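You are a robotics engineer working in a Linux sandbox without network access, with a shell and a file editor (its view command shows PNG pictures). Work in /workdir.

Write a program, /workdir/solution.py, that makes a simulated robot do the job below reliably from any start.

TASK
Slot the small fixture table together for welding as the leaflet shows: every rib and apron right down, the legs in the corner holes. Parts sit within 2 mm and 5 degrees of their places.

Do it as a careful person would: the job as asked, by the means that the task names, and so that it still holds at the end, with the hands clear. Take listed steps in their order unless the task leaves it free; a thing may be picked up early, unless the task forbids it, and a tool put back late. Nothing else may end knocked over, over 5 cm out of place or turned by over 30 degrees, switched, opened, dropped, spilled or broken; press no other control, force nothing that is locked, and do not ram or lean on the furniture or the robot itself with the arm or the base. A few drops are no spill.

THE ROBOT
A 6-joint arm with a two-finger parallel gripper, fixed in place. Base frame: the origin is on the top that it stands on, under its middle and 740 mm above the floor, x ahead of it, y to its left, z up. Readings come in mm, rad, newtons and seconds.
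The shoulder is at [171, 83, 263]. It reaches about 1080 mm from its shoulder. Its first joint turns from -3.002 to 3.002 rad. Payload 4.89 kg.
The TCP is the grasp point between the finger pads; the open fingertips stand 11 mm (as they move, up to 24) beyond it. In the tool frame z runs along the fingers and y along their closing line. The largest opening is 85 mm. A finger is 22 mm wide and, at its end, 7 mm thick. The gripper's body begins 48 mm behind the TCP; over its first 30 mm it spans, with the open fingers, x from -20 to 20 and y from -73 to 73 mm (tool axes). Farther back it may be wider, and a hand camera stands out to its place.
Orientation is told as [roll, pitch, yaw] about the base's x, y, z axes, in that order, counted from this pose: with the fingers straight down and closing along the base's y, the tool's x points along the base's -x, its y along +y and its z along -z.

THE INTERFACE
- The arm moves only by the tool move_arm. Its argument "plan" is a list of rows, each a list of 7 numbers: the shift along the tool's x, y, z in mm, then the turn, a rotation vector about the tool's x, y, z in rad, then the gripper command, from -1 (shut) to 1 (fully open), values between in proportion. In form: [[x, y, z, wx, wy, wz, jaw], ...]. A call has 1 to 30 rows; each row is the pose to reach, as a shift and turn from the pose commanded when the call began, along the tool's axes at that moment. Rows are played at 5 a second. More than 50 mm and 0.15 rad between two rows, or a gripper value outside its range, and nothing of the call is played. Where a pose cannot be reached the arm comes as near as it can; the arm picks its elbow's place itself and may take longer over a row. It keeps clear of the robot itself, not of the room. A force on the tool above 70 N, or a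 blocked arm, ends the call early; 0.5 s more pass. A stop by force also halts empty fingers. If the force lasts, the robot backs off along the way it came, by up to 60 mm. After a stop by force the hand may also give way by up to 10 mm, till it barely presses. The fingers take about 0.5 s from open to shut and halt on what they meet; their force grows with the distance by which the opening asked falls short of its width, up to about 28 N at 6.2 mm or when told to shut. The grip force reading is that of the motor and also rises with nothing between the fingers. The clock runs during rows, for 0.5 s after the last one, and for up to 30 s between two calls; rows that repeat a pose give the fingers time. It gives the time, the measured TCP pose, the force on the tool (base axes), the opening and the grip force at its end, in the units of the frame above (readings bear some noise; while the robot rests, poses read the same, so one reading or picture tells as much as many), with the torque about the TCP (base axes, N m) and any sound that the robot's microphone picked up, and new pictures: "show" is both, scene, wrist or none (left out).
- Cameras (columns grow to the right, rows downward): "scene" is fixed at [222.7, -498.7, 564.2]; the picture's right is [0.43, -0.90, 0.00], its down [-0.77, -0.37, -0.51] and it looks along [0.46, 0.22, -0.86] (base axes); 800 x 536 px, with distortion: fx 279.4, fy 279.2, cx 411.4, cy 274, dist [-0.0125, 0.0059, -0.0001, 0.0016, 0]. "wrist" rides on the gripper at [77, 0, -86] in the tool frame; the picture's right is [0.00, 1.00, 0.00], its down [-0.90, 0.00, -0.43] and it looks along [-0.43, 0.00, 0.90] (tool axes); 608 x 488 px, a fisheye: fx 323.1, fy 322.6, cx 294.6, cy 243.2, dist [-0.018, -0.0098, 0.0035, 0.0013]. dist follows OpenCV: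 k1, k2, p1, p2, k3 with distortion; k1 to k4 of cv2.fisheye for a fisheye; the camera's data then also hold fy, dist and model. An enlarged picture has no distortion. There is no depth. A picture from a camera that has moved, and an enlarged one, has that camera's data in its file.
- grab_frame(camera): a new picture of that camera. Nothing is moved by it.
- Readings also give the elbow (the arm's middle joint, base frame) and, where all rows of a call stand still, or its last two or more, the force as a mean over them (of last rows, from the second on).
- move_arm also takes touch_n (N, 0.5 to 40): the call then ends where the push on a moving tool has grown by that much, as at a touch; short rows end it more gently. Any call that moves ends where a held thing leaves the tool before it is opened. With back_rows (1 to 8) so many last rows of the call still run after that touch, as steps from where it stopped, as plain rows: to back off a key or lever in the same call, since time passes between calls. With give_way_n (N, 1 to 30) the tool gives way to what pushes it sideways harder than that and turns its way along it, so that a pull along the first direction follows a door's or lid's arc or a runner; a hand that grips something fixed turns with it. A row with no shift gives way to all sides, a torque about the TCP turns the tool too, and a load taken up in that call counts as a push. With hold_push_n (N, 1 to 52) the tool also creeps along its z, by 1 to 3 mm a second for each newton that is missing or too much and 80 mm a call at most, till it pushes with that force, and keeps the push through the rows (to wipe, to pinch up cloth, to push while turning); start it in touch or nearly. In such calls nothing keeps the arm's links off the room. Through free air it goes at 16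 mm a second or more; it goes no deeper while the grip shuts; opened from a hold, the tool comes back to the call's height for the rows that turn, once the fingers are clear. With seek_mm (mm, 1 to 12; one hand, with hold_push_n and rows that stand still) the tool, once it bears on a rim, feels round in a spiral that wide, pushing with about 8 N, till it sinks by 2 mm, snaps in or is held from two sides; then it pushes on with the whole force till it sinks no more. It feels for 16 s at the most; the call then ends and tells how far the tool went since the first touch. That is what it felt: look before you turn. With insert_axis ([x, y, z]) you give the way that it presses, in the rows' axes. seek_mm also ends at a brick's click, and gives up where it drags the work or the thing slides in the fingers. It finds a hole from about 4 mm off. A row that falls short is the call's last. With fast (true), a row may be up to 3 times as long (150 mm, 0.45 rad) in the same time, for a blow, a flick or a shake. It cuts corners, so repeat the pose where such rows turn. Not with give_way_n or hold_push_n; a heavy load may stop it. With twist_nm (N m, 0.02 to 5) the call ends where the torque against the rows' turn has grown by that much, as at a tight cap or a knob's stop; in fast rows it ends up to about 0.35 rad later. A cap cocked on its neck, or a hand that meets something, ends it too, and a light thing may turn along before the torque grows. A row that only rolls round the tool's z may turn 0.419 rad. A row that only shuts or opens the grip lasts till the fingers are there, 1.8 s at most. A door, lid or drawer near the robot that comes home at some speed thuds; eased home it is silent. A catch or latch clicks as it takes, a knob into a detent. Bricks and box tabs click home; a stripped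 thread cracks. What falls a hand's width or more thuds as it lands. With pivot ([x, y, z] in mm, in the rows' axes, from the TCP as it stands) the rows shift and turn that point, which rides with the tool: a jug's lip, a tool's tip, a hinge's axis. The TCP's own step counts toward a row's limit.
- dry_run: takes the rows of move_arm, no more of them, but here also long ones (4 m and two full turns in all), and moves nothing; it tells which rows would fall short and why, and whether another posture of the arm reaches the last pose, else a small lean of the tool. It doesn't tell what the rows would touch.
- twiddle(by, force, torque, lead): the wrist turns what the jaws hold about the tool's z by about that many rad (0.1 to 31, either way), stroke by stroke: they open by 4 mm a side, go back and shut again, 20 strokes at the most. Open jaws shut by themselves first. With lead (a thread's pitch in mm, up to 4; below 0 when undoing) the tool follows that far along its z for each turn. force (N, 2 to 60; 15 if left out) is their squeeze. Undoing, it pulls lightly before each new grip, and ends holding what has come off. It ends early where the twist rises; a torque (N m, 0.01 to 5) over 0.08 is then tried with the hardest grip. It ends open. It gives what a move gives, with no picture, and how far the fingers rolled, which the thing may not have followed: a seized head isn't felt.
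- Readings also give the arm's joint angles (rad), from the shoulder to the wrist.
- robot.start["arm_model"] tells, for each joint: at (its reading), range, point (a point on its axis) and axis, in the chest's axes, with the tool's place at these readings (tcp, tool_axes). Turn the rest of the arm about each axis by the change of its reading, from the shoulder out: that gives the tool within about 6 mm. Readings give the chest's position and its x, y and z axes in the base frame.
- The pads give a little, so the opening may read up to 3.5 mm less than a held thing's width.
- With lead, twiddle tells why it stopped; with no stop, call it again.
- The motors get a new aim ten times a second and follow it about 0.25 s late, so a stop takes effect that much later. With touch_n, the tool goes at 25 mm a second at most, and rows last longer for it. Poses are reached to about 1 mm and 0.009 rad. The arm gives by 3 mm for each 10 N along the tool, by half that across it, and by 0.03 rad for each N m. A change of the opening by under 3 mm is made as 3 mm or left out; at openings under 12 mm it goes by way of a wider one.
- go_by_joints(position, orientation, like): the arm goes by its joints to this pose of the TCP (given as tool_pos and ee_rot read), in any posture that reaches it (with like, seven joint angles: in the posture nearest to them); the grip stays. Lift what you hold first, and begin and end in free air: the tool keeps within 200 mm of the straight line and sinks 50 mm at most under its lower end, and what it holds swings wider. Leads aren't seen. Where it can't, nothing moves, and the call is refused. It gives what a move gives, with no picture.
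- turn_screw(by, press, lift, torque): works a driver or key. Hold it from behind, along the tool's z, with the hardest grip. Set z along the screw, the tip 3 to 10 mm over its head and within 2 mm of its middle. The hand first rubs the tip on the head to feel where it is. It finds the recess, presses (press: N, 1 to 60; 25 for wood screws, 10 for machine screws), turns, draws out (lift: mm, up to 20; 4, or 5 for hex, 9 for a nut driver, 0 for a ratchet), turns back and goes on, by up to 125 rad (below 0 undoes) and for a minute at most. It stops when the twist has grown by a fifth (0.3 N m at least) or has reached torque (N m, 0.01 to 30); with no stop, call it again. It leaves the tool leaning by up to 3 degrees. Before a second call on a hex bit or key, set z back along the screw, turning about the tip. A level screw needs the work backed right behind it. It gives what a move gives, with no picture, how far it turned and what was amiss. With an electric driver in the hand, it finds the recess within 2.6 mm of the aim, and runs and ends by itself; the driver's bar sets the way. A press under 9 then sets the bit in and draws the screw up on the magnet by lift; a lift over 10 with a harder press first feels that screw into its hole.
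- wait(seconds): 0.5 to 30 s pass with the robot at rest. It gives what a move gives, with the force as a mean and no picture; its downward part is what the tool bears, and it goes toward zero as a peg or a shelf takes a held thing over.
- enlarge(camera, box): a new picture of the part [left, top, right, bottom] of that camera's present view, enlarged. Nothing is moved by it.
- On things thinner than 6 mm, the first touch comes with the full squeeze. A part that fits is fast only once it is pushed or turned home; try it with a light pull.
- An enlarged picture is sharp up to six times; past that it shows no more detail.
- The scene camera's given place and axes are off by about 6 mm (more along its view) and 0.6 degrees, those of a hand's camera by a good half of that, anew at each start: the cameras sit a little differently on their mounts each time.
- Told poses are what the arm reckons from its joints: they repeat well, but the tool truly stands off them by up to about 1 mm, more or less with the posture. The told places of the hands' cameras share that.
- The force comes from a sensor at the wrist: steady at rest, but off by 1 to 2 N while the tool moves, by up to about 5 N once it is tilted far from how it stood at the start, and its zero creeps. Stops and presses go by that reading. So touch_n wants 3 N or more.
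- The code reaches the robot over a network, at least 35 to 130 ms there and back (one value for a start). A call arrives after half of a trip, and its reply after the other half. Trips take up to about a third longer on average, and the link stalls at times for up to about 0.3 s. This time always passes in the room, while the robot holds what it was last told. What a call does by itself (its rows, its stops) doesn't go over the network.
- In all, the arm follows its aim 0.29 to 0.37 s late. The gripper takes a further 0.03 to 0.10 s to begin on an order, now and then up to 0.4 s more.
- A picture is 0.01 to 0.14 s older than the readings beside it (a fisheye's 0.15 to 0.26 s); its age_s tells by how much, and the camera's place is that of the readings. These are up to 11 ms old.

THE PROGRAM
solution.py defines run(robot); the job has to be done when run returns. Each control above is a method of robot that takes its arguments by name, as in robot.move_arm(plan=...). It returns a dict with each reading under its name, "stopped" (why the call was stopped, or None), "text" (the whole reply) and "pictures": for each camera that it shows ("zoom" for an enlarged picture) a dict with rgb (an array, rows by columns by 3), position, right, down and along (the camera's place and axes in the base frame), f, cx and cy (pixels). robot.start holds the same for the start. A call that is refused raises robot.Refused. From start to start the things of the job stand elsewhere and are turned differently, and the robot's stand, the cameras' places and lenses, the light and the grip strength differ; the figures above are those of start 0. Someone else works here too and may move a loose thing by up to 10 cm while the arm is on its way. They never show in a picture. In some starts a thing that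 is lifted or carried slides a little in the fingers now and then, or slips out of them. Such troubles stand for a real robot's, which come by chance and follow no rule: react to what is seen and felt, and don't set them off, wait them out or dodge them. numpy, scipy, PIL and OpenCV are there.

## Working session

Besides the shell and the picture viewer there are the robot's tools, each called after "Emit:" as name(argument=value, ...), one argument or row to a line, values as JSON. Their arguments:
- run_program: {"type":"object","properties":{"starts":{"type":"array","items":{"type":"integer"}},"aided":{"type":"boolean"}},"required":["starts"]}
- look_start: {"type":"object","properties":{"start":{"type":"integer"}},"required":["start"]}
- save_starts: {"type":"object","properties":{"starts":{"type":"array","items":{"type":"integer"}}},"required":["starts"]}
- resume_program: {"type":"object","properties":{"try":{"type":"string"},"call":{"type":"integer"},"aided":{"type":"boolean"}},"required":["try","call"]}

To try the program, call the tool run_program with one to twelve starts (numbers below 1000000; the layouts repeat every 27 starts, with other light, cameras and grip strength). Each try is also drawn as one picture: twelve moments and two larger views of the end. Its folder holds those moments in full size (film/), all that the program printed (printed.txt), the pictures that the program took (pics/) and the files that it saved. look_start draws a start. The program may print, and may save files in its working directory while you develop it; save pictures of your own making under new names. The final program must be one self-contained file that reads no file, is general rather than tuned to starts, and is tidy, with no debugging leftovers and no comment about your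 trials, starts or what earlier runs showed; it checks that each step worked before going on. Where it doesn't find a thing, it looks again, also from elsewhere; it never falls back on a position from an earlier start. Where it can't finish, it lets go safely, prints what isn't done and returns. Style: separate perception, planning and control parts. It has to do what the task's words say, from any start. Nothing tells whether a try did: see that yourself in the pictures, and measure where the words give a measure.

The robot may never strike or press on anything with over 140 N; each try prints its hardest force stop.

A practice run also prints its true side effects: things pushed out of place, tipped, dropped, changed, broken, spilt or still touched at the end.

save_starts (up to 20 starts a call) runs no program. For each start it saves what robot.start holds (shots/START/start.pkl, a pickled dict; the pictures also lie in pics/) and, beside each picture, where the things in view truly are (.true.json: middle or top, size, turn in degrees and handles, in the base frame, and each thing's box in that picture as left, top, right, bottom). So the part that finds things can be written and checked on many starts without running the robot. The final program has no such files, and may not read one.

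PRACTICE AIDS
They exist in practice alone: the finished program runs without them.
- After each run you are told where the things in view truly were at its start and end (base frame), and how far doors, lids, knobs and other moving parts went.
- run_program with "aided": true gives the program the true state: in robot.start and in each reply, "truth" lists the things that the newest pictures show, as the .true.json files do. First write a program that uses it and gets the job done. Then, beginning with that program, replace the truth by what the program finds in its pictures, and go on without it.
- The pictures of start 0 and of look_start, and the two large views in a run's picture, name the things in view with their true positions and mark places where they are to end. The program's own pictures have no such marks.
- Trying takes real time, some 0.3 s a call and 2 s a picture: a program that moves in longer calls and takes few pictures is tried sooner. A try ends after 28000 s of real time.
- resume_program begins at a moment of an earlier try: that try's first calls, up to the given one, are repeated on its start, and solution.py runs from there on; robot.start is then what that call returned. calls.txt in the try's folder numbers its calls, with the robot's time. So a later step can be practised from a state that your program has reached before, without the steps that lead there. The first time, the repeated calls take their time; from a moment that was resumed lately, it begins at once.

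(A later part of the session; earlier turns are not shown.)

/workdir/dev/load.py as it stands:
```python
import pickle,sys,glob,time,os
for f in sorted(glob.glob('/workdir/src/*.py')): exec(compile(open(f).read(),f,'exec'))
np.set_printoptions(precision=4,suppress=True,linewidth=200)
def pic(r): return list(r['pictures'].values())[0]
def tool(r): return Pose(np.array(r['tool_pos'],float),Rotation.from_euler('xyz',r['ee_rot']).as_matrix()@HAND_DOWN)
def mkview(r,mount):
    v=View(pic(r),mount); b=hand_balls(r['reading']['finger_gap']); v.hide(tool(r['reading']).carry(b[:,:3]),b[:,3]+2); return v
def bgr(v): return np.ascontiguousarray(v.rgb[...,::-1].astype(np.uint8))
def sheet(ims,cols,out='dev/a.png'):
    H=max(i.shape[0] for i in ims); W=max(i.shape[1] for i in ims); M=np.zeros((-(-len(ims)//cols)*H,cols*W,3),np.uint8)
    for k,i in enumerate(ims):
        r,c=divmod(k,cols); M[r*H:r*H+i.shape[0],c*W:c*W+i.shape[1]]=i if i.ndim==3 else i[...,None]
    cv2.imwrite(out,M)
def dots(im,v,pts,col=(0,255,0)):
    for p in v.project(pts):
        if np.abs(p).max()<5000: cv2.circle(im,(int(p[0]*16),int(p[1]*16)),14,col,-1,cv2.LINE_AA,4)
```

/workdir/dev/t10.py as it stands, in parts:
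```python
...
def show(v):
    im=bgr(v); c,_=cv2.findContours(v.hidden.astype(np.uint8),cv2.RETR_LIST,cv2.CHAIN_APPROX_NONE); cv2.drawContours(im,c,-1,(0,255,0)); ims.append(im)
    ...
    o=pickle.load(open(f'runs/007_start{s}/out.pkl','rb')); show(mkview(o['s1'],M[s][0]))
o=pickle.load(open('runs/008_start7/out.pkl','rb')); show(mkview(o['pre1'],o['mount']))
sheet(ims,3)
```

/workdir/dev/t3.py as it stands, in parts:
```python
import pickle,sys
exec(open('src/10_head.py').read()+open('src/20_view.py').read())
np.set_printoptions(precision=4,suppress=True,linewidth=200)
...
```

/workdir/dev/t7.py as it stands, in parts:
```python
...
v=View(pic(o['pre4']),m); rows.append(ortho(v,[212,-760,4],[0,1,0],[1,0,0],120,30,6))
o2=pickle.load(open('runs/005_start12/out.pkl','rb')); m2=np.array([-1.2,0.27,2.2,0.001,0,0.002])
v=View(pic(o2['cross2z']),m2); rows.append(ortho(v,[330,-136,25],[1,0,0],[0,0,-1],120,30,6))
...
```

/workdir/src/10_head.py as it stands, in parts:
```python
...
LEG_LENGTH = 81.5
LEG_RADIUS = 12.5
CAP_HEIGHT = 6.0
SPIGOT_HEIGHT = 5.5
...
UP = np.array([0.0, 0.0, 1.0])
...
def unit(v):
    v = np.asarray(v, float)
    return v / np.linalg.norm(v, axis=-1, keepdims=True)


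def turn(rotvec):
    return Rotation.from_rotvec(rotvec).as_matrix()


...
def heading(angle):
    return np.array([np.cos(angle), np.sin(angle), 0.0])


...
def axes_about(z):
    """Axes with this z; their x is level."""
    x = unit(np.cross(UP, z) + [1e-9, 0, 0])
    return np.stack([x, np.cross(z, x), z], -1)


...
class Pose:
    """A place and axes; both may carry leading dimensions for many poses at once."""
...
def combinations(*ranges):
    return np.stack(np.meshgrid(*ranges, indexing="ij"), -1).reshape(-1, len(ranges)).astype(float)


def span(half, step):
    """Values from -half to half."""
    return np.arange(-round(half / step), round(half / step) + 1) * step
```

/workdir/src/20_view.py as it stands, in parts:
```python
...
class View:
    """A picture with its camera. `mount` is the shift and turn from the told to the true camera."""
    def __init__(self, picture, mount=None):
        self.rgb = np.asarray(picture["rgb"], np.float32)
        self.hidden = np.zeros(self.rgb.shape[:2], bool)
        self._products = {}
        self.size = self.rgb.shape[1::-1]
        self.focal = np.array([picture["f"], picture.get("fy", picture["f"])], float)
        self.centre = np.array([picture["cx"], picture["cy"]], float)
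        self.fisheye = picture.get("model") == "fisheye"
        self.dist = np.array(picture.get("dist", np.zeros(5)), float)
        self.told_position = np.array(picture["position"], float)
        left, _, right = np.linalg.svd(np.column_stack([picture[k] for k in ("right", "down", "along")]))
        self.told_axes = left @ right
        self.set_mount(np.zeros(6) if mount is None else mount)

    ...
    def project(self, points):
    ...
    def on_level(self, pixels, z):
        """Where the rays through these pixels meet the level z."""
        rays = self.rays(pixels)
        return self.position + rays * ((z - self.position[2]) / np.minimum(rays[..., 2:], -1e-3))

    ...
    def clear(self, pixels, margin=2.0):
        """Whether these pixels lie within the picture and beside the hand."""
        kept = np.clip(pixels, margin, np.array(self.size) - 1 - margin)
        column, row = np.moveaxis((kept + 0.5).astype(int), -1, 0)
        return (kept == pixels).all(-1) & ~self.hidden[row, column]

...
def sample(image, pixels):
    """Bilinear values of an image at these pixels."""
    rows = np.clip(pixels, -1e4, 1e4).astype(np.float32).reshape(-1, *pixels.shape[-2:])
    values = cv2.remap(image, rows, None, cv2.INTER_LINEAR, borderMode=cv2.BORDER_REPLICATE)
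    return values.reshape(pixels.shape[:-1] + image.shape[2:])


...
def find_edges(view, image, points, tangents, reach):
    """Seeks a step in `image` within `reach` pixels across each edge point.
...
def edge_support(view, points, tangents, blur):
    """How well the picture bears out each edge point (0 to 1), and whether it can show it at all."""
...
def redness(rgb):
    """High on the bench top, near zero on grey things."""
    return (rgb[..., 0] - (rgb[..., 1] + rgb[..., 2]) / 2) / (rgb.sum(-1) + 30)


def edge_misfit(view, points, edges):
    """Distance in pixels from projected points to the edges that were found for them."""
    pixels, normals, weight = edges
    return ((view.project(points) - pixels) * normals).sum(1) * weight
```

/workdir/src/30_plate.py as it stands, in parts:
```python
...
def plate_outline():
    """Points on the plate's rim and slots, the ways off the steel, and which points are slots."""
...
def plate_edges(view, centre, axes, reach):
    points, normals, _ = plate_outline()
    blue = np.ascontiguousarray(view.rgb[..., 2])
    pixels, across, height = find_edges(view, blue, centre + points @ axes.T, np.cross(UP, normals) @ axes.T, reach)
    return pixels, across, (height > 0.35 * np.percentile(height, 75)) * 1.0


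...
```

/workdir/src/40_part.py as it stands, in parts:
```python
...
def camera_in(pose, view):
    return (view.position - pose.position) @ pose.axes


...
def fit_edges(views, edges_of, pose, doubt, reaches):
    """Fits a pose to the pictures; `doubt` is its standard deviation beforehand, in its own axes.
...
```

View /workdir/dev/a.png

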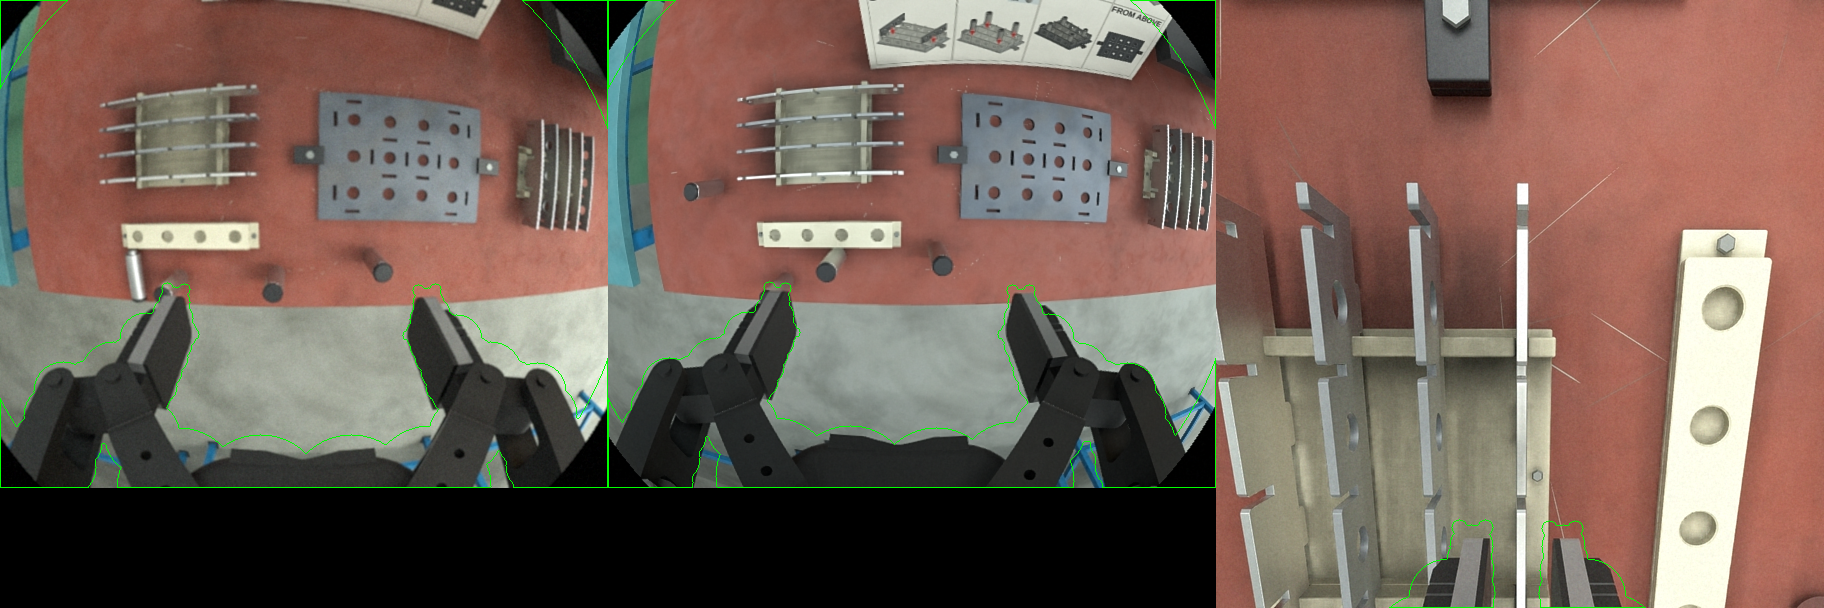

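```bash
cd /workdir && cat > src/50_leg.py <<'E'
# ======================================================================================
# Perception: legs
# ======================================================================================

def darkness(view):
    """Near 1 on things as black as a leg's cap, near 0 on the bench, steel and the floor."""
    if "darkness" not in view.cache:
        red = redness(view.rgb)
        bench = (red > 0.12) & ~view.hidden
        level = np.median(view.rgb[bench, 0]) if bench.mean() > 0.03 else 1.4 * np.median(view.rgb[~view.hidden])
        black = np.clip((0.66 - view.rgb.max(-1) / level) / 0.2, 0, 1) * np.clip((0.12 - red) / 0.07, 0, 1)
        view.cache["darkness"] = (black * ~view.hidden).astype(np.float32)
    return view.cache["darkness"]


class LegSight:
    """Legs with these cap places and axes, as they show from a camera."""

    def __init__(self, caps, axes, camera):
        self.caps, self.axes = caps[:, None], axes[:, None]
        sight = camera - self.caps
        self.above = (sight * self.axes).sum(-1, keepdims=True)
        across = sight - self.above * self.axes
        self.aside = np.linalg.norm(across, axis=-1, keepdims=True) + 1e-6
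        self.near = across / self.aside
        self.side = np.cross(self.axes, self.near)

    def ring(self, depth, radius, angles):
        """Points and tangents round the leg, `depth` below the cap's top; angle 0 faces the camera."""
        cos, sin = np.cos(angles)[..., None], np.sin(angles)[..., None]
        middle = self.caps - np.asarray(depth, float)[..., None] * self.axes
        return middle + radius * (cos * self.near + sin * self.side), cos * self.side - sin * self.near

    def edges(self, count):
        """Points and tangents of the cap's outline, the flanks and the foot, and which of them show."""
        arc = np.linspace(-1.3, 1.3, count)
        grazing = np.arccos(np.minimum(LEG_RADIUS / self.aside[..., 0], 1))
        depths = np.linspace(CAP_HEIGHT + 3, LEG_LENGTH - SPIGOT_HEIGHT - 4, count)
        top = self.ring(1.3, LEG_RADIUS - 0.2, arc + np.pi * (self.above[..., 0] > 0))
        seam = self.ring(np.where(grazing > 0, CAP_HEIGHT, 1.3), LEG_RADIUS - 0.2, arc)
        flanks = [(self.ring(depths, LEG_RADIUS, sign * grazing + 0 * arc)[0], self.axes + 0 * top[1])
                  for sign in (-1, 1)]
        shoulder = self.ring(LEG_LENGTH - SPIGOT_HEIGHT, LEG_RADIUS, arc)
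        points, tangents = (np.concatenate(group, 1) for group in zip(top, seam, *flanks, shoulder))
        shows = (np.arange(5 * count) < 2 * count) | (self.aside[..., 0] > 1.6 * LEG_RADIUS)
        return points, tangents, shows

    def blackness(self, view):
        """How much blacker the cap is than what lies round it, and whether that can be seen."""
        arc = np.linspace(-1.0, 1.0, 5)
        far = arc + np.pi * (self.above[..., 0] > 0)
        facing = self.above > 0.3 * self.aside
        band = self.ring(3.3, LEG_RADIUS, arc)[0]
        cap = np.concatenate([band, np.where(facing, self.ring(0, 8.0, far)[0], band)], 1)
        beyond = self.ring(-3.0, LEG_RADIUS + 3, far)[0]
        body = self.ring(CAP_HEIGHT + 6, LEG_RADIUS + 2, arc)[0]
        beside = self.ring(3.0, LEG_RADIUS + 5, np.array([-1.9, -1.5, 1.5, 1.9]))[0]
        inside, outside = view.project(cap), view.project(np.concatenate([beyond, body, beside], 1))
        contrast = sample(darkness(view), inside).mean(1) - sample(darkness(view), outside).mean(1)
        return contrast, view.clear(inside).mean(1) > 0.7


def leg_support(views, caps, axes, blur=1.0):
    """How well the pictures bear out a leg at each of these places (0 to 1)."""
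    total, count = np.zeros(len(caps)), np.zeros(len(caps))
    for view in views:
        sight = LegSight(caps, axes, view.position)
        points, tangents, shows = sight.edges(6)
        support, seen = edge_support(view, points, tangents, blur)
        black, in_view = sight.blackness(view)
        edges = (support * shows).sum(1) / np.maximum((seen & shows).sum(1), 20)
        total += in_view * np.sqrt(edges * np.clip(black, 0.02, 1))
        count += in_view
    return total / np.maximum(count, min(len(views), 2))


def cap_candidates(views, count):
    """Places where the rays to black spots in several pictures meet."""
    spots, places = [], []
    for view in views:
        size = view.focal[0] * 4.0 / view.position[2]
        soft = [cv2.GaussianBlur(darkness(view), (0, 0), size * k) for k in (0.5, 1.8, 4.5)]
        spot = np.maximum(soft[0] - soft[1], 1.5 * (soft[1] - soft[2]))
        rows, columns = np.nonzero((spot == ndimage.maximum_filter(spot, int(6 * size))) & (spot > 0.15))
        places += [view.on_level(np.column_stack([columns, rows]), z) for z in np.arange(10, 135, 4)]
        spots.append(cv2.dilate(np.clip(spot, 0, 0.7), np.ones((3, 3))))
    places = np.concatenate(places)
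    pixels = [view.project(places) for view in views]
    seen = np.array([view.clear(p) for view, p in zip(views, pixels)])
    values = np.array([sample(spot, p) for spot, p in zip(spots, pixels)])
    scores = (np.sqrt(values) * seen).sum(0) / np.maximum(seen.sum(0), 1) * (seen.sum(0) > 1)
    return places[best_apart(places, scores, 14, count)]


def climb_leg(views, cap, axis, step, rounds):
    """The cap's place and the axis near these that the pictures bear out best, and their support."""
    moves = np.random.default_rng(0).normal(size=(rounds, 120, 2, 3))
    moves[:, 0] = 0
    for move, size in zip(moves, np.geomspace(step, 0.4, rounds)):
        caps = cap + move[:, 0] * size
        axes = unit(caps - (cap - axis * LEG_LENGTH + move[:, 1] * 2 * size))
        support = leg_support(views, caps, axes) - 0.01 * sunk(caps, axes)
        cap, axis = caps[np.argmax(support)], axes[np.argmax(support)]
    return cap, axis, support.max()


def sunk(caps, axes):
    """How far these legs would reach below the bench top."""
    rim = LEG_RADIUS * np.hypot(axes[..., 0], axes[..., 1])
    return np.maximum(rim - np.minimum(caps[..., 2], caps[..., 2] - axes[..., 2] * LEG_LENGTH), 0)


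def fit_leg(views, leg, shift, tilt, reaches=(3, 2)):
    def edges(pose, view):
        points, tangents, shows = LegSight(np.zeros((1, 3)), UP[None], camera_in(pose, view)).edges(14)
        return points[shows], tangents[shows]

    return fit_edges(views, edges, leg, (*np.broadcast_to(shift, 3), tilt, tilt, 1e-6), reaches)


def find_legs(views):
    """The legs that at least two of the pictures show, the surest first, and their support."""
    directions = np.array([np.sin(tilt) * heading(angle) + np.cos(tilt) * UP for tilt in np.arange(0, 1.9, 0.13)
                           for angle in np.linspace(0, 2 * np.pi, 1 + int(48 * np.sin(tilt)), endpoint=False)])
    found = []
    for place in cap_candidates(views, 24):
        caps = place + 2 * directions
        support = leg_support(views, caps, directions, 1.6) - 0.01 * sunk(caps, directions)
        if support.max() > 0.15:
            found.append(climb_leg(views, caps[np.argmax(support)], directions[np.argmax(support)], 3.0, 7))
    if not found:
        return []
    caps, axes, support = map(np.array, zip(*found))
    return [(Pose(caps[i], axes_about(axes[i])), support[i]) for i in best_apart(caps, support, 20, len(caps))]


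E
python - <<'E'
s=open('src/20_view.py').read()
s=s.replace('self._products = {}','self.cache = {}').replace('self._products','self.cache')
s=s.replace('''def edge_misfit(''','''def best_apart(places, scores, distance, count):
    """Indices of the best places that lie at least `distance` from each other."""
    chosen, scores = [], np.array(scores, float)
    while len(chosen) < count and scores.size and scores.max() > 0:
        chosen.append(int(np.argmax(scores)))
        scores[np.linalg.norm(places - places[chosen[-1]], axis=-1) < distance] = 0
    return chosen


def edge_misfit(''')
open('src/20_view.py','w').write(s)
E
cat > dev/t11.py <<'E'
exec(open('dev/load.py').read())
M=pickle.load(open('dev/mounts.pkl','rb'))
for s in (1,5,6,15,20,24):
    o=pickle.load(open(f'runs/007_start{s}/out.pkl','rb'))
    vs=[mkview(o[k],M[s][0]) for k in ('s0','s1','s2')]
    t=time.time(); L=find_legs(vs); print(s,round(time.time()-t,1))
    T=[t for t in o['T'] if t['name']=='table leg']
    for p,sc in L[:7]:
        c=p.position-40.75*p.axes[:,2]; tr=min(T,key=lambda t:np.linalg.norm(c-t['centre']))
        q,sh=fit_leg(vs,p,3,0.05); c2=q.position-40.75*q.axes[:,2]
        print('  ',round(sc,2),c.round(1),p.axes[:,2].round(2),(c-tr['centre']).round(1),tr['tilt'],'|',(c2-tr['centre']).round(1),q.axes[:,2].round(2),round(sh,2))
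E
python dev/t11.py
```

```text
1 1.3
   0.5 [ 260.1 -111.5   43.2] [ 0.03 -0.98 -0.22] [-234.9  312.5    2.2] 0 | [-236.   313.7   -1.4] [ 0.   -0.99 -0.11] 0.5
   0.47 [ 517.2 -857.7   40.2] [-0.39  0.48  0.79] [ 15.2 -22.7  -0.8] 0 | [ 15.2 -21.9   1.8] [-0.37  0.53  0.76] 0.62
   0.42 [ 478.6 -812.4   64.5] [ 0.46 -0.23  0.86] [-23.4  22.6  23.5] 0 | [-22.7  19.2  20. ] [ 0.41 -0.18  0.89] 0.25
   0.41 [ 121.3 -387.9  104.7] [0.66 0.42 0.62] [-259.7  251.1   68.7] 40 | [-260.2  250.    67. ] [0.62 0.46 0.64] 0.4
   0.41 [368.3 -49.1  41.4] [ 0.97  0.15 -0.18] [-126.7  374.9    0.4] 0 | [-125.   372.7    3.8] [ 0.98  0.12 -0.14] 0.58
   0.4 [  94.8 -310.4   46.2] [ 0.4  -0.49  0.78] [-400.2  113.6    5.2] 0 | [-399.5  112.3    3.1] [ 0.39 -0.49  0.78] 0.61
   0.38 [ 137.7 -311.5   85.6] [ 0.26 -0.4   0.88] [-357.3  112.5   44.6] 0 | [-355.5  113.5   45.8] [ 0.2  -0.43  0.88] 0.52
5 1.3
   0.51 [ 498.5 -760.4   45.1] [ 0.16 -0.35  0.92] [-4.5 11.6  4.1] 0 | [-3.2  6.4  2.8] [ 0.08 -0.17  0.98] 0.62
   0.44 [  85.4 -383.2   41.6] [0.37 0.79 0.49] [-382.6  113.8    0.6] 0 | [-382.9  112.9   -0.4] [0.34 0.82 0.45] 0.68
   0.44 [ 512.  -618.1   46.6] [-0.49 -0.35  0.8 ] [18.  10.9  5.6] 0 | [18.4  9.8  7.2] [-0.49 -0.28  0.82] 0.46
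   0.42 [ 104.3 -401.2   72.2] [0.49 0.37 0.79] [-363.7   95.8   31.2] 0 | [-363.3   94.7   33.2] [0.54 0.39 0.75] 0.59
   0.39 [  84.9 -387.1   41.2] [-0.18  0.91 -0.37] [-383.1  109.9    0.2] 0 | [-382.   112.5    1.3] [-0.16  0.91 -0.38] 0.63
   0.35 [ 492.8 -538.5   65. ] [-0.51  0.86 -0.03] [ 24.8 -41.5  24. ] 0 | [ 25.5 -41.   21.8] [-0.55  0.83  0.03] 0.31
   0.34 [ 494.2 -754.5   47.2] [ 0.45 -0.83  0.34] [-8.8 17.5  6.2] 0 | [-7.8 14.9  6.1] [ 0.43 -0.82  0.38] 0.26
6 1.2
   0.53 [ 468.1 -813.3   48.6] [ 0.06 -0.33  0.94] [-3.9 14.7  7.6] 0 | [-1.6  5.4  1. ] [ 0.05 -0.18  0.98] 0.71
   0.51 [ 479.9 -639.8   42.8] [ 0.12 -0.26  0.96] [-3.1  8.2  1.8] 0 | [-1.7  6.   2.1] [ 0.07 -0.19  0.98] 0.6
   0.47 [ 498.5 -587.7   43. ] [-0.33 -0.14  0.93] [11.5  4.3  2. ] 0 | [12.4  1.2  4.2] [-0.32 -0.07  0.95] 0.61
   0.44 [  79.9 -343.3   54.1] [-0.24  0.94 -0.26] [-407.1  248.7   13.1] 0 | [-404.7  251.4   16. ] [-0.21  0.91 -0.36] 0.68
   0.44 [ 458.1 -862.7   39.2] [0.53 0.61 0.59] [-13.9 -34.7  -1.8] 0 | [-13.7 -34.4   0.8] [0.49 0.64 0.6 ] 0.46
   0.42 [  93.6 -343.    73.6] [ 0.43 -0.25  0.87] [-393.4  249.    32.6] 0 | [-396.4  251.    29.9] [ 0.49 -0.3   0.82] 0.69
   0.42 [ 461.9 -801.4   67.7] [ 0.03 -0.31  0.95] [-10.1  26.6  26.7] 0 | [-8.8 27.3 30.2] [ 0.   -0.3   0.95] 0.46
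15 1.2
   0.53 [ 472.5 -764.6   43.1] [-0.33  0.35  0.87] [  8.5 -13.6   2.1] 0 | [  9.1 -14.    1.3] [-0.28  0.36  0.89] 0.7
   0.51 [ 379.9 -770.1   60. ] [-0.03  0.82  0.57] [ -1.1 -28.1  19. ] 0 | [ -0.8 -30.4  17.1] [-0.03  0.82  0.57] 0.57
   0.43 [ 214.2 -230.    36. ] [-0.09  1.   -0.  ] [-166.8  512.    -5. ] 0 | [-166.8  513.6   -2.9] [-0.07  1.   -0.  ] 0.44
   0.35 [ 283.7 -705.4   23.7] [-0.1   0.96 -0.26] [-97.3  36.6 -17.3] 0 | [-99.8  37.  -18.3] [-0.03  0.97 -0.25] 0.44
   0.35 [ 219.6 -525.9   23.8] [ 0.99  0.05 -0.14] [-161.4  216.1  -17.2] 0 | [-161.1  217.2  -13.6] [ 0.98  0.01 -0.21] 0.32
   0.34 [ 306.3 -534.2   70.2] [-1.    0.04 -0.  ] [-74.7 207.8  29.2] 0 | [-74.4 210.9  28.5] [-1.    0.02  0.03] 0.32
   0.33 [ 105.8 -207.1   74.1] [ 0.99 -0.03  0.11] [-275.2  534.9   33.1] 0 | [-273.8  535.6   34. ] [ 1.   -0.02  0.05] 0.59
20 1.2
   0.58 [ 508.  -768.8   42.2] [ 0.04 -0.15  0.99] [-3.   7.2  1.2] 0 | [-2.7  4.8  0.1] [ 0.03 -0.11  0.99] 0.68
   0.57 [ 363.9 -874.8   42.1] [-0.01 -0.16  0.99] [-1.1  7.2  1.1] 0 | [-0.6  2.7 -1.1] [-0.02 -0.08  1.  ] 0.76
   0.54 [ 469.2 -570.3   46.5] [-0.28  0.48  0.83] [  7.2 -17.3   5.5] 0 | [  8.3 -13.8   2.5] [-0.25  0.39  0.88] 0.52
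   0.5 [ 481.7 -701.2   44.6] [-0.35  0.28  0.89] [10.7 -8.2  3.6] 0 | [10.8 -7.4  2.6] [-0.32  0.23  0.92] 0.53
   0.49 [ 258.6 -110.8   40.6] [-0.01 -0.98 -0.19] [-203.4  442.2   -0.4] 0 | [-204.2  442.5   -2.1] [-0.02 -1.   -0.1 ] 0.51
   0.44 [ 141.8 -293.7   73.8] [-0.28  0.88 -0.38] [-320.2  259.3   32.8] 0 | [-317.5  258.9   37.1] [-0.26  0.9  -0.34] 0.59
   0.43 [ 363.2 -934.    57.7] [-0.01  1.    0.03] [ -1.8 -52.   16.7] 0 | [ -1.1 -44.7  24. ] [-0.02  1.    0.07] 0.4
24 1.2
   0.57 [ 462.  -898.5   41.9] [ 0.09 -0.14  0.99] [-5.   6.5  0.9] 0 | [-2.7  1.9 -3.1] [ 0.06 -0.12  0.99] 0.7
   0.57 [ 414.8 -602.7   41.8] [ 0.03 -0.24  0.97] [-2.2  7.3  0.8] 0 | [-2.6  7.4  1.4] [ 0.03 -0.2   0.98] 0.71
   0.57 [ 468.1 -850.    43.3] [ 0.06 -0.16  0.99] [-3.9  7.   2.3] 0 | [-2.   2.8 -2.5] [ 0.04 -0.14  0.99] 0.73
   0.51 [ 454.7 -730.9   48. ] [-0.08  0.71  0.7 ] [  3.7 -26.9   7. ] 0 | [  3.5 -25.    7.2] [-0.11  0.65  0.75] 0.45
   0.49 [ 471.8 -958.1   59.7] [-0.02  1.   -0.04] [  4.8 -53.1  18.7] 0 | [  4.4 -50.6  19.9] [-0.07  1.    0.03] 0.42
   0.47 [ 487.4 -905.1   56.4] [-0.31  0.95  0.06] [20.4 -0.1 15.4] 0 | [20.2  6.2 22.5] [-0.37  0.92  0.12] 0.48
   0.45 [ 460.7 -874.7   61.5] [ 0.01 -0.44  0.9 ] [-11.3 -17.7  20.5] 0 | [-10.2 -25.   15.3] [-0.02 -0.35  0.94] 0.43
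```

```bash
cd /workdir && cat > dev/t12.py <<'E'
exec(open('dev/load.py').read())
M=pickle.load(open('dev/mounts.pkl','rb')); ims=[]
for s in (1,6,15):
    o=pickle.load(open(f'runs/007_start{s}/out.pkl','rb'))
    vs=[mkview(o[k],M[s][0]) for k in ('s0','s1','s2')]
    T=[t for t in o['T'] if t['name']=='table leg']
    for t in T:
        if t['tilt']==40: continue
        a=UP if t['tilt']==0 else heading(np.radians(t['yaw']+90))
        cap=np.array(t['centre'])+40.75*a
        d=combinations(span(2,.4),span(2,.4),span(1,.5)); sup=leg_support(vs,cap+d,np.tile(a,(len(d),1))); cap=cap+d[sup.argmax()]
        print(s,t['centre'],t['tilt'],d[sup.argmax()],sup.max().round(2))
        for v in vs:
            S=LegSight(cap[None],a[None],v.position); p,tg,sh=S.edges(6); e,seen=edge_support(v,p,tg,1.0); b,iv=S.blackness(v)
            print('     ',e.reshape(5,6).mean(1).round(2),b.round(2),iv)
            if v is vs[1] or v is vs[2]:
                c=v.project(cap-40*a).astype(int)
                if not v.clear(c*1.0,50): continue
                im=bgr(v); big=cv2.resize(im[c[1]-50:c[1]+50,c[0]-50:c[0]+50],None,fx=3,fy=3,interpolation=cv2.INTER_CUBIC)
                for q in (v.project(p[0])-c+50+.5)*3-.5: cv2.circle(big,(int(q[0]),int(q[1])),1,(0,255,0),-1)
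                ims.append(big)
    ims+= [cv2.resize((darkness(v)*255).astype(np.uint8),(374,300)) for v in vs[1:]]
sheet(ims,6)
E
python dev/t12.py
```

```text
1 [502.0, -835.0, 41.0] 0 [-0.8  0.8  1. ] 0.43
      [0.27 0.39 0.37 0.34 0.24] [0.23] [False]
      [0.65 0.42 0.31 0.37 0.21] [0.54] [ True]
      [0.51 0.42 0.3  0.29 0.2 ] [0.46] [ True]
1 [440.0, -735.0, 46.0] 0 [ 0.  -0.4  0. ] 0.5
      [0.61 0.41 0.3  0.52 0.61] [0.22] [ True]
      [0.53 0.59 0.27 0.73 0.55] [0.6] [ True]
      [0.32 0.61 0.44 0.76 0.47] [0.72] [ True]
1 [495.0, -424.0, 41.0] 0 [-0.8  0.4 -0.5] 0.21
      [0.64 0.3  0.19 0.36 0.21] [0.51] [ True]
      [0.31 0.09 0.28 0.19 0.12] [0.06] [False]
      [0. 0. 0. 0. 0.] [0.] [False]
6 [417.0, -953.0, 12.0] 90 [ 0.  -0.4 -1. ] 0.25
      [0.   0.   0.   0.08 0.  ] [0.] [False]
      [0.52 0.66 0.63 0.61 0.  ] [0.15] [ True]
      [0.48 0.73 0.57 0.59 0.08] [0.1] [ True]
6 [472.0, -828.0, 41.0] 0 [ 0.8 -2.  -1. ] 0.51
      [0.74 0.51 0.41 0.56 0.34] [0.37] [ True]
      [0.74 0.56 0.32 0.52 0.4 ] [0.56] [ True]
      [0.67 0.62 0.4  0.53 0.3 ] [0.6] [ True]
6 [487.0, -592.0, 41.0] 0 [ 2.  -0.8  1. ] 0.45
      [0.66 0.55 0.29 0.3  0.18] [0.49] [ True]
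      [0.61 0.39 0.35 0.31 0.08] [0.53] [ True]
      [0.7  0.65 0.43 0.46 0.18] [0.49] [ True]
6 [483.0, -648.0, 41.0] 0 [ 2.  -1.2  0. ] 0.51
      [0.7  0.42 0.32 0.22 0.21] [0.48] [ True]
      [0.69 0.66 0.24 0.3  0.21] [0.7] [ True]
      [0.71 0.61 0.46 0.46 0.29] [0.65] [ True]
15 [452.0, -941.0, 12.0] 90 [-0.4 -2.   0.5] 0.55
      [0. 0. 0. 0. 0.] [0.] [False]
      [0.65 0.6  0.71 0.74 0.  ] [0.54] [ True]
      [0.59 0.62 0.63 0.57 0.  ] [0.64] [ True]
15 [456.0, -876.0, 12.0] 90 [-0.8 -1.2 -1. ] 0.54
      [0.5  0.41 0.53 0.86 0.  ] [0.63] [ True]
      [0.66 0.48 0.6  0.77 0.  ] [0.54] [ True]
      [0.71 0.49 0.52 0.57 0.  ] [0.69] [ True]
15 [464.0, -751.0, 41.0] 0 [-0.8 -1.6 -0.5] 0.54
      [0.27 0.68 0.45 0.3  0.18] [0.71] [ True]
      [0.61 0.71 0.3  0.28 0.21] [0.79] [ True]
      [0.5  0.52 0.46 0.37 0.07] [0.72] [ True]
15 [381.0, -742.0, 41.0] 0 [-2.  -2.  -0.5] 0.48
      [0.46 0.41 0.68 0.17 0.29] [0.48] [ True]
      [0.64 0.63 0.35 0.21 0.14] [0.62] [ True]
      [0.52 0.58 0.14 0.28 0.08] [0.79] [ True]
```

View /workdir/dev/a.png

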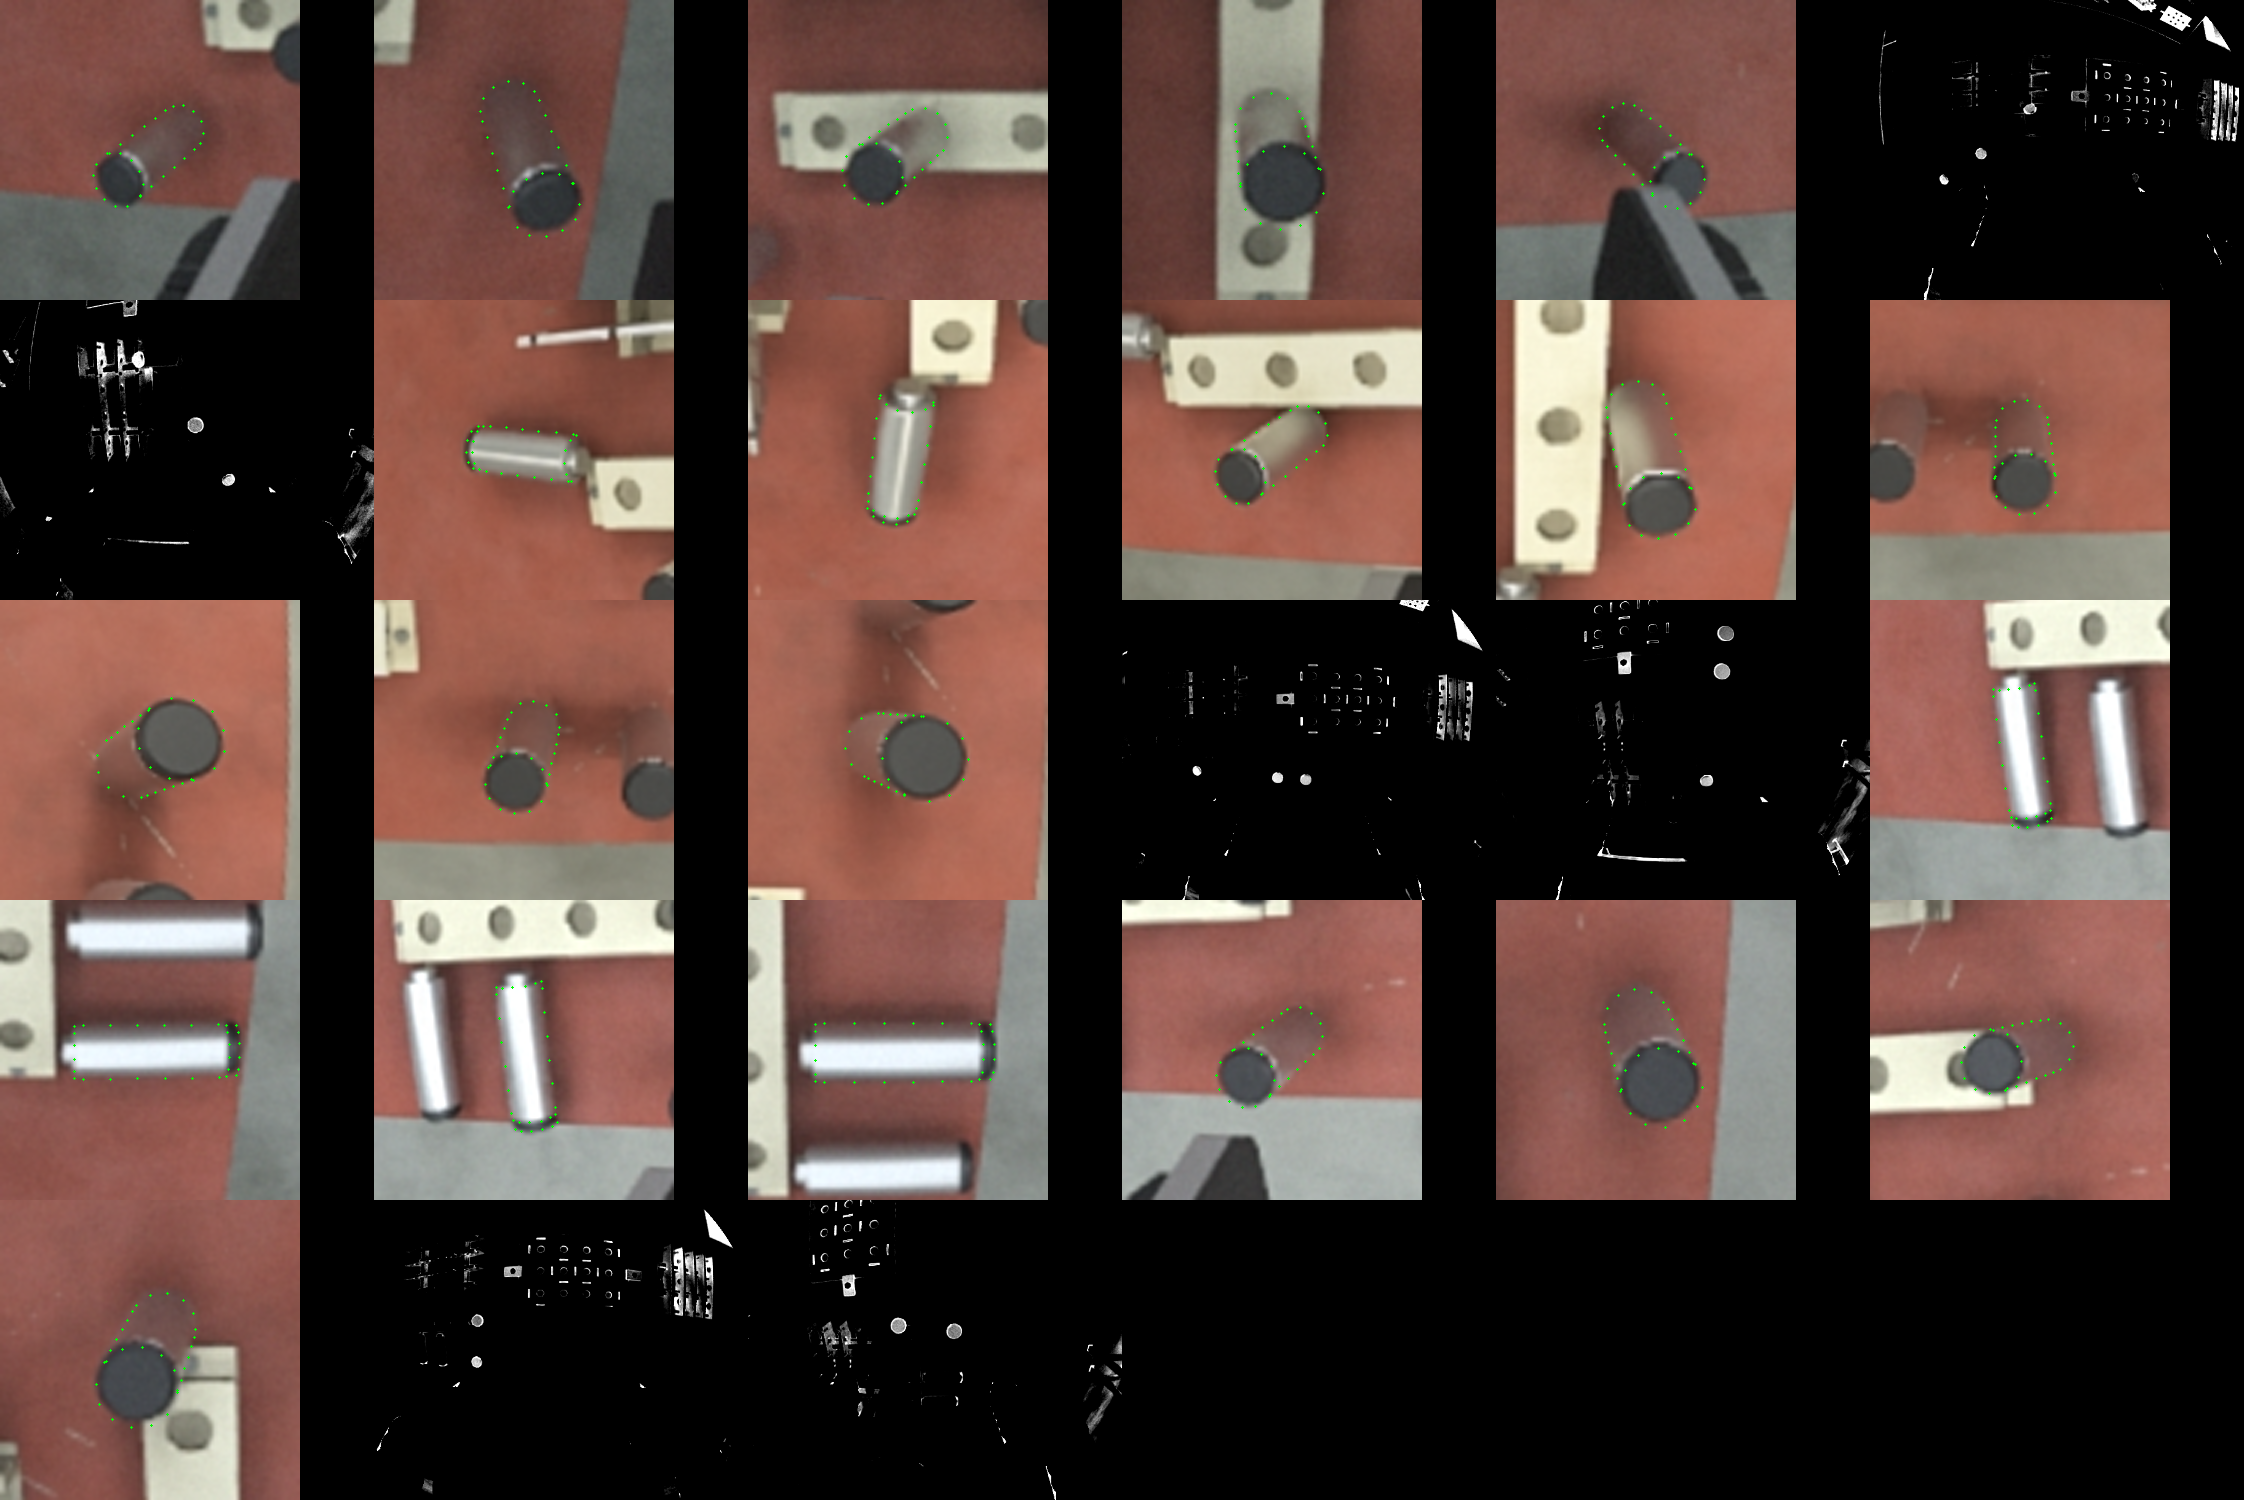

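```bash
cd /workdir && df -h . | tail -1; ls runs/008_start7/pics | head -5; head -c 600 runs/008_start7/pics/$(ls runs/008_start7/pics | head -1); echo; head -12 runs/008_start7/calls.txt | cut -c1-200; cat > dev/t13.py <<'E'
exec(open('dev/load.py').read())
o=pickle.load(open('runs/008_start7/out.pkl','rb')); m=o['mount']; c,yaw=o['plate']; print(m,c,yaw)
pts=plate_outline()[0]
for n in range(1,10):
    v=mkview(o['hover%d'%n],m); x=np.zeros(3)
    f=lambda x: c+[x[0],x[1],0]+pts@turn(UP*(yaw+x[2])).T
    for reach in (5,3):
        e=plate_edges(v,c+[x[0],x[1],0],turn(UP*(yaw+x[2])),reach)
        x=least_squares(lambda x:edge_misfit(v,f(x),e),x,loss='cauchy',f_scale=0.7).x
    r=edge_misfit(v,f(x),e)[e[2]>0]; print(n,x,len(r),np.median(np.abs(r)).round(2))
# cap size
o=pickle.load(open('runs/005_start12/out.pkl','rb')); v=View(pic(o['legsz']))
for px in ([313,173],[113,239]):
    c=v.on_level(np.array(px,float),80.5); a=np.linspace(0,2*np.pi,60,endpoint=False)
    d=np.stack([np.cos(a),np.sin(a),0*a],1); p,nrm,h=find_edges(v,v.rgb,c+12*d,np.cross(UP,d),5)
    w=v.on_level(p,80.5); s=least_squares(lambda x:np.linalg.norm(w[:,:2]-x[:2],axis=1)-x[2],[*c[:2],12],loss='cauchy',f_scale=.1); print(s.x)
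E
python dev/t13.py; grep -n "" runs/008_start7/printed.txt | sed -n '1,24p' | cut -c1-420
```

```text
/dev/vda        252G  1.8G   80G   3% /
000_scene.json
000_scene.png
000_wrist.json
000_wrist.png
003_wrist.json
{"position": [397.5, 495.1, 567.2], "right": [-0.8893, 0.4574, 0.0], "down": [0.1588, 0.3087, -0.9378], "along": [-0.4289, -0.834, -0.3472], "f": 404.6, "cx": 411.4, "cy": 274.0, "fy": 404.3, "dist": [-0.0125, 0.0059, -0.0001, 0.0016, 0], "model": "radial", "age_s": 0.059}
1 0.9 s move_arm
2 2.6 s move_arm
3 2.7 s grab_frame
4 6.1 s move_arm
5 6.4 s enlarge
6 9.5 s move_arm
7 9.6 s enlarge
8 15.6 s move_arm
9 15.7 s enlarge
10 19.3 s move_arm
11 19.4 s enlarge
12 22.4 s move_arm
[-0.836  -0.3649  2.3536 -0.0051  0.0038 -0.004 ] [ 330.9294 -450.8192    6.    ] 1.5735534959191904
1 [0.3065 0.2277 0.0004] 81 0.31
2 [-0.0184  0.0508 -0.0006] 68 0.36
3 [ 0.2351  0.424  -0.0002] 55 0.45
4 [ 0.0844 -0.2296  0.0007] 60 0.27
5 [-0.0795  0.0822 -0.0015] 65 0.17
6 [ 0.0613  0.251  -0.0003] 76 0.22
7 [ 0.1708  0.213  -0.0003] 68 0.32
8 [-0.3095  0.3021 -0.0003] 68 0.66
9 [0.236  0.373  0.0015] 64 0.41
[ 507.4475 -899.9901   12.5401]
[ 514.5451 -816.2337   12.8389]
1:[-0.83596814 -0.36486263  2.3536255  -0.00510509  0.00375865 -0.00402781] Plate(centre=array([ 330.92936603, -450.81915238,    6.        ]), yaw=np.float64(1.5735534959191904)) 0.906578947368421
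2:1 long rib down 25.6 [353.8, -764.2, 54.6] [0.0, 0.171, -1.571] [-0.6, -0.1, 0.6] [-0.02, -0.09, -0.02] 16.3 0.1 None
3:  shut 27.3 [353.8, -764.2, 54.8] [-0.002, 0.171, -1.571] [-0.9, -0.3, 1.0] [0.09, -0.08, 0.0] 4.0 20.3 None
4:  up 29.5 [353.8, -763.9, 124.6] [0.0, 0.171, -1.571] [0.0, -0.2, -3.1] [0.02, -0.02, -0.03] 4.0 20.1 None
5:  hover [ 0.04  0.05 -0.05] 34.9 [305.9, -455.0, 60.8] [0.0, 0.171, -1.57] [-0.5, -0.3, -1.6] [0.0, -0.07, 0.0] 4.0 20.2 None
6:  hover [ 0.04  0.05 -0.15] 36.2 [305.9, -455.0, 60.8] [0.0, 0.171, -1.57] [-0.5, -0.3, -1.3] [-0.02, -0.09, 0.0] 4.0 20.3 None
7:STOP stopped in row 7: the force on the tool changed by as much as was asked; the commanded pose now lies on the row's line, as far along as the tool got 
8:joint angles: [-1.356, 0.534, 0.0, 2.005, 2.372, 1.536, 0.213]
9:elbow: [112.9, -209.9, 629.0]
10:joints allow a turn about the tool's z of: [2.793, -3.142]
11:chest position: [0.0, -0.0, 262.8]
12:chest axes: [[1.0, 0.0, 0.0], [0.0, 1.0, 0.0], [0.0, 0.0, 1.0]]
13:stopped in row 7: the force on the tool changed by as much as was asked; the commanded pose now lies on the row's line, as far along as the tool got
14:  in [-0.44  0.45  0.15] 38.6 [305.5, -454.5, 50.8] [0.0, 0.171, -1.57] [-0.4, -0.4, -1.3] [0.13, -0.01, -0.01] 4.0 20.0 stopped in row 7: the force on the tool changed by as much as was asked; the commanded pose now lies on the row's line, as far along as the tool got
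15:  w 39.7 [305.5, -454.4, 50.9] [-0.002, 0.171, -1.57] [-0.4, -0.3, -2.2] [0.01, -0.03, -0.01] 4.0 20.5 None
16:  open 41.2 [305.6, -454.7, 50.8] [-0.002, 0.171, -1.57] [-0.3, 0.1, 0.0] [-0.02, -0.05, -0.02] 16.8 0.0 None
17:2 long rib down 49.1 [246.5, -764.5, 54.8] [0.002, 0.168, -1.571] [-0.3, -0.6, 0.5] [0.06, -0.06, -0.01] 16.8 0.0 None
18:  shut 50.8 [246.5, -764.6, 55.1] [0.0, 0.166, -1.571] [-0.9, -0.1, 2.0] [0.16, -0.07, -0.03] 4.0 20.2 None
19:STOP stopped in row 7: the held thing left the tool; the commanded pose is now the measured one ue: [0.05, -0.03, -0.02]
20:finger_gap: 0.0
21:finger_force: 18.8
22:joint angles: [-1.506, 0.953, 0.0, 0.955, 1.742, 1.559, 0.065]
23:elbow: [88.9, -345.0, 509.8]
24:joints allow a turn about the tool's z of: [2.967, -2.967]
```

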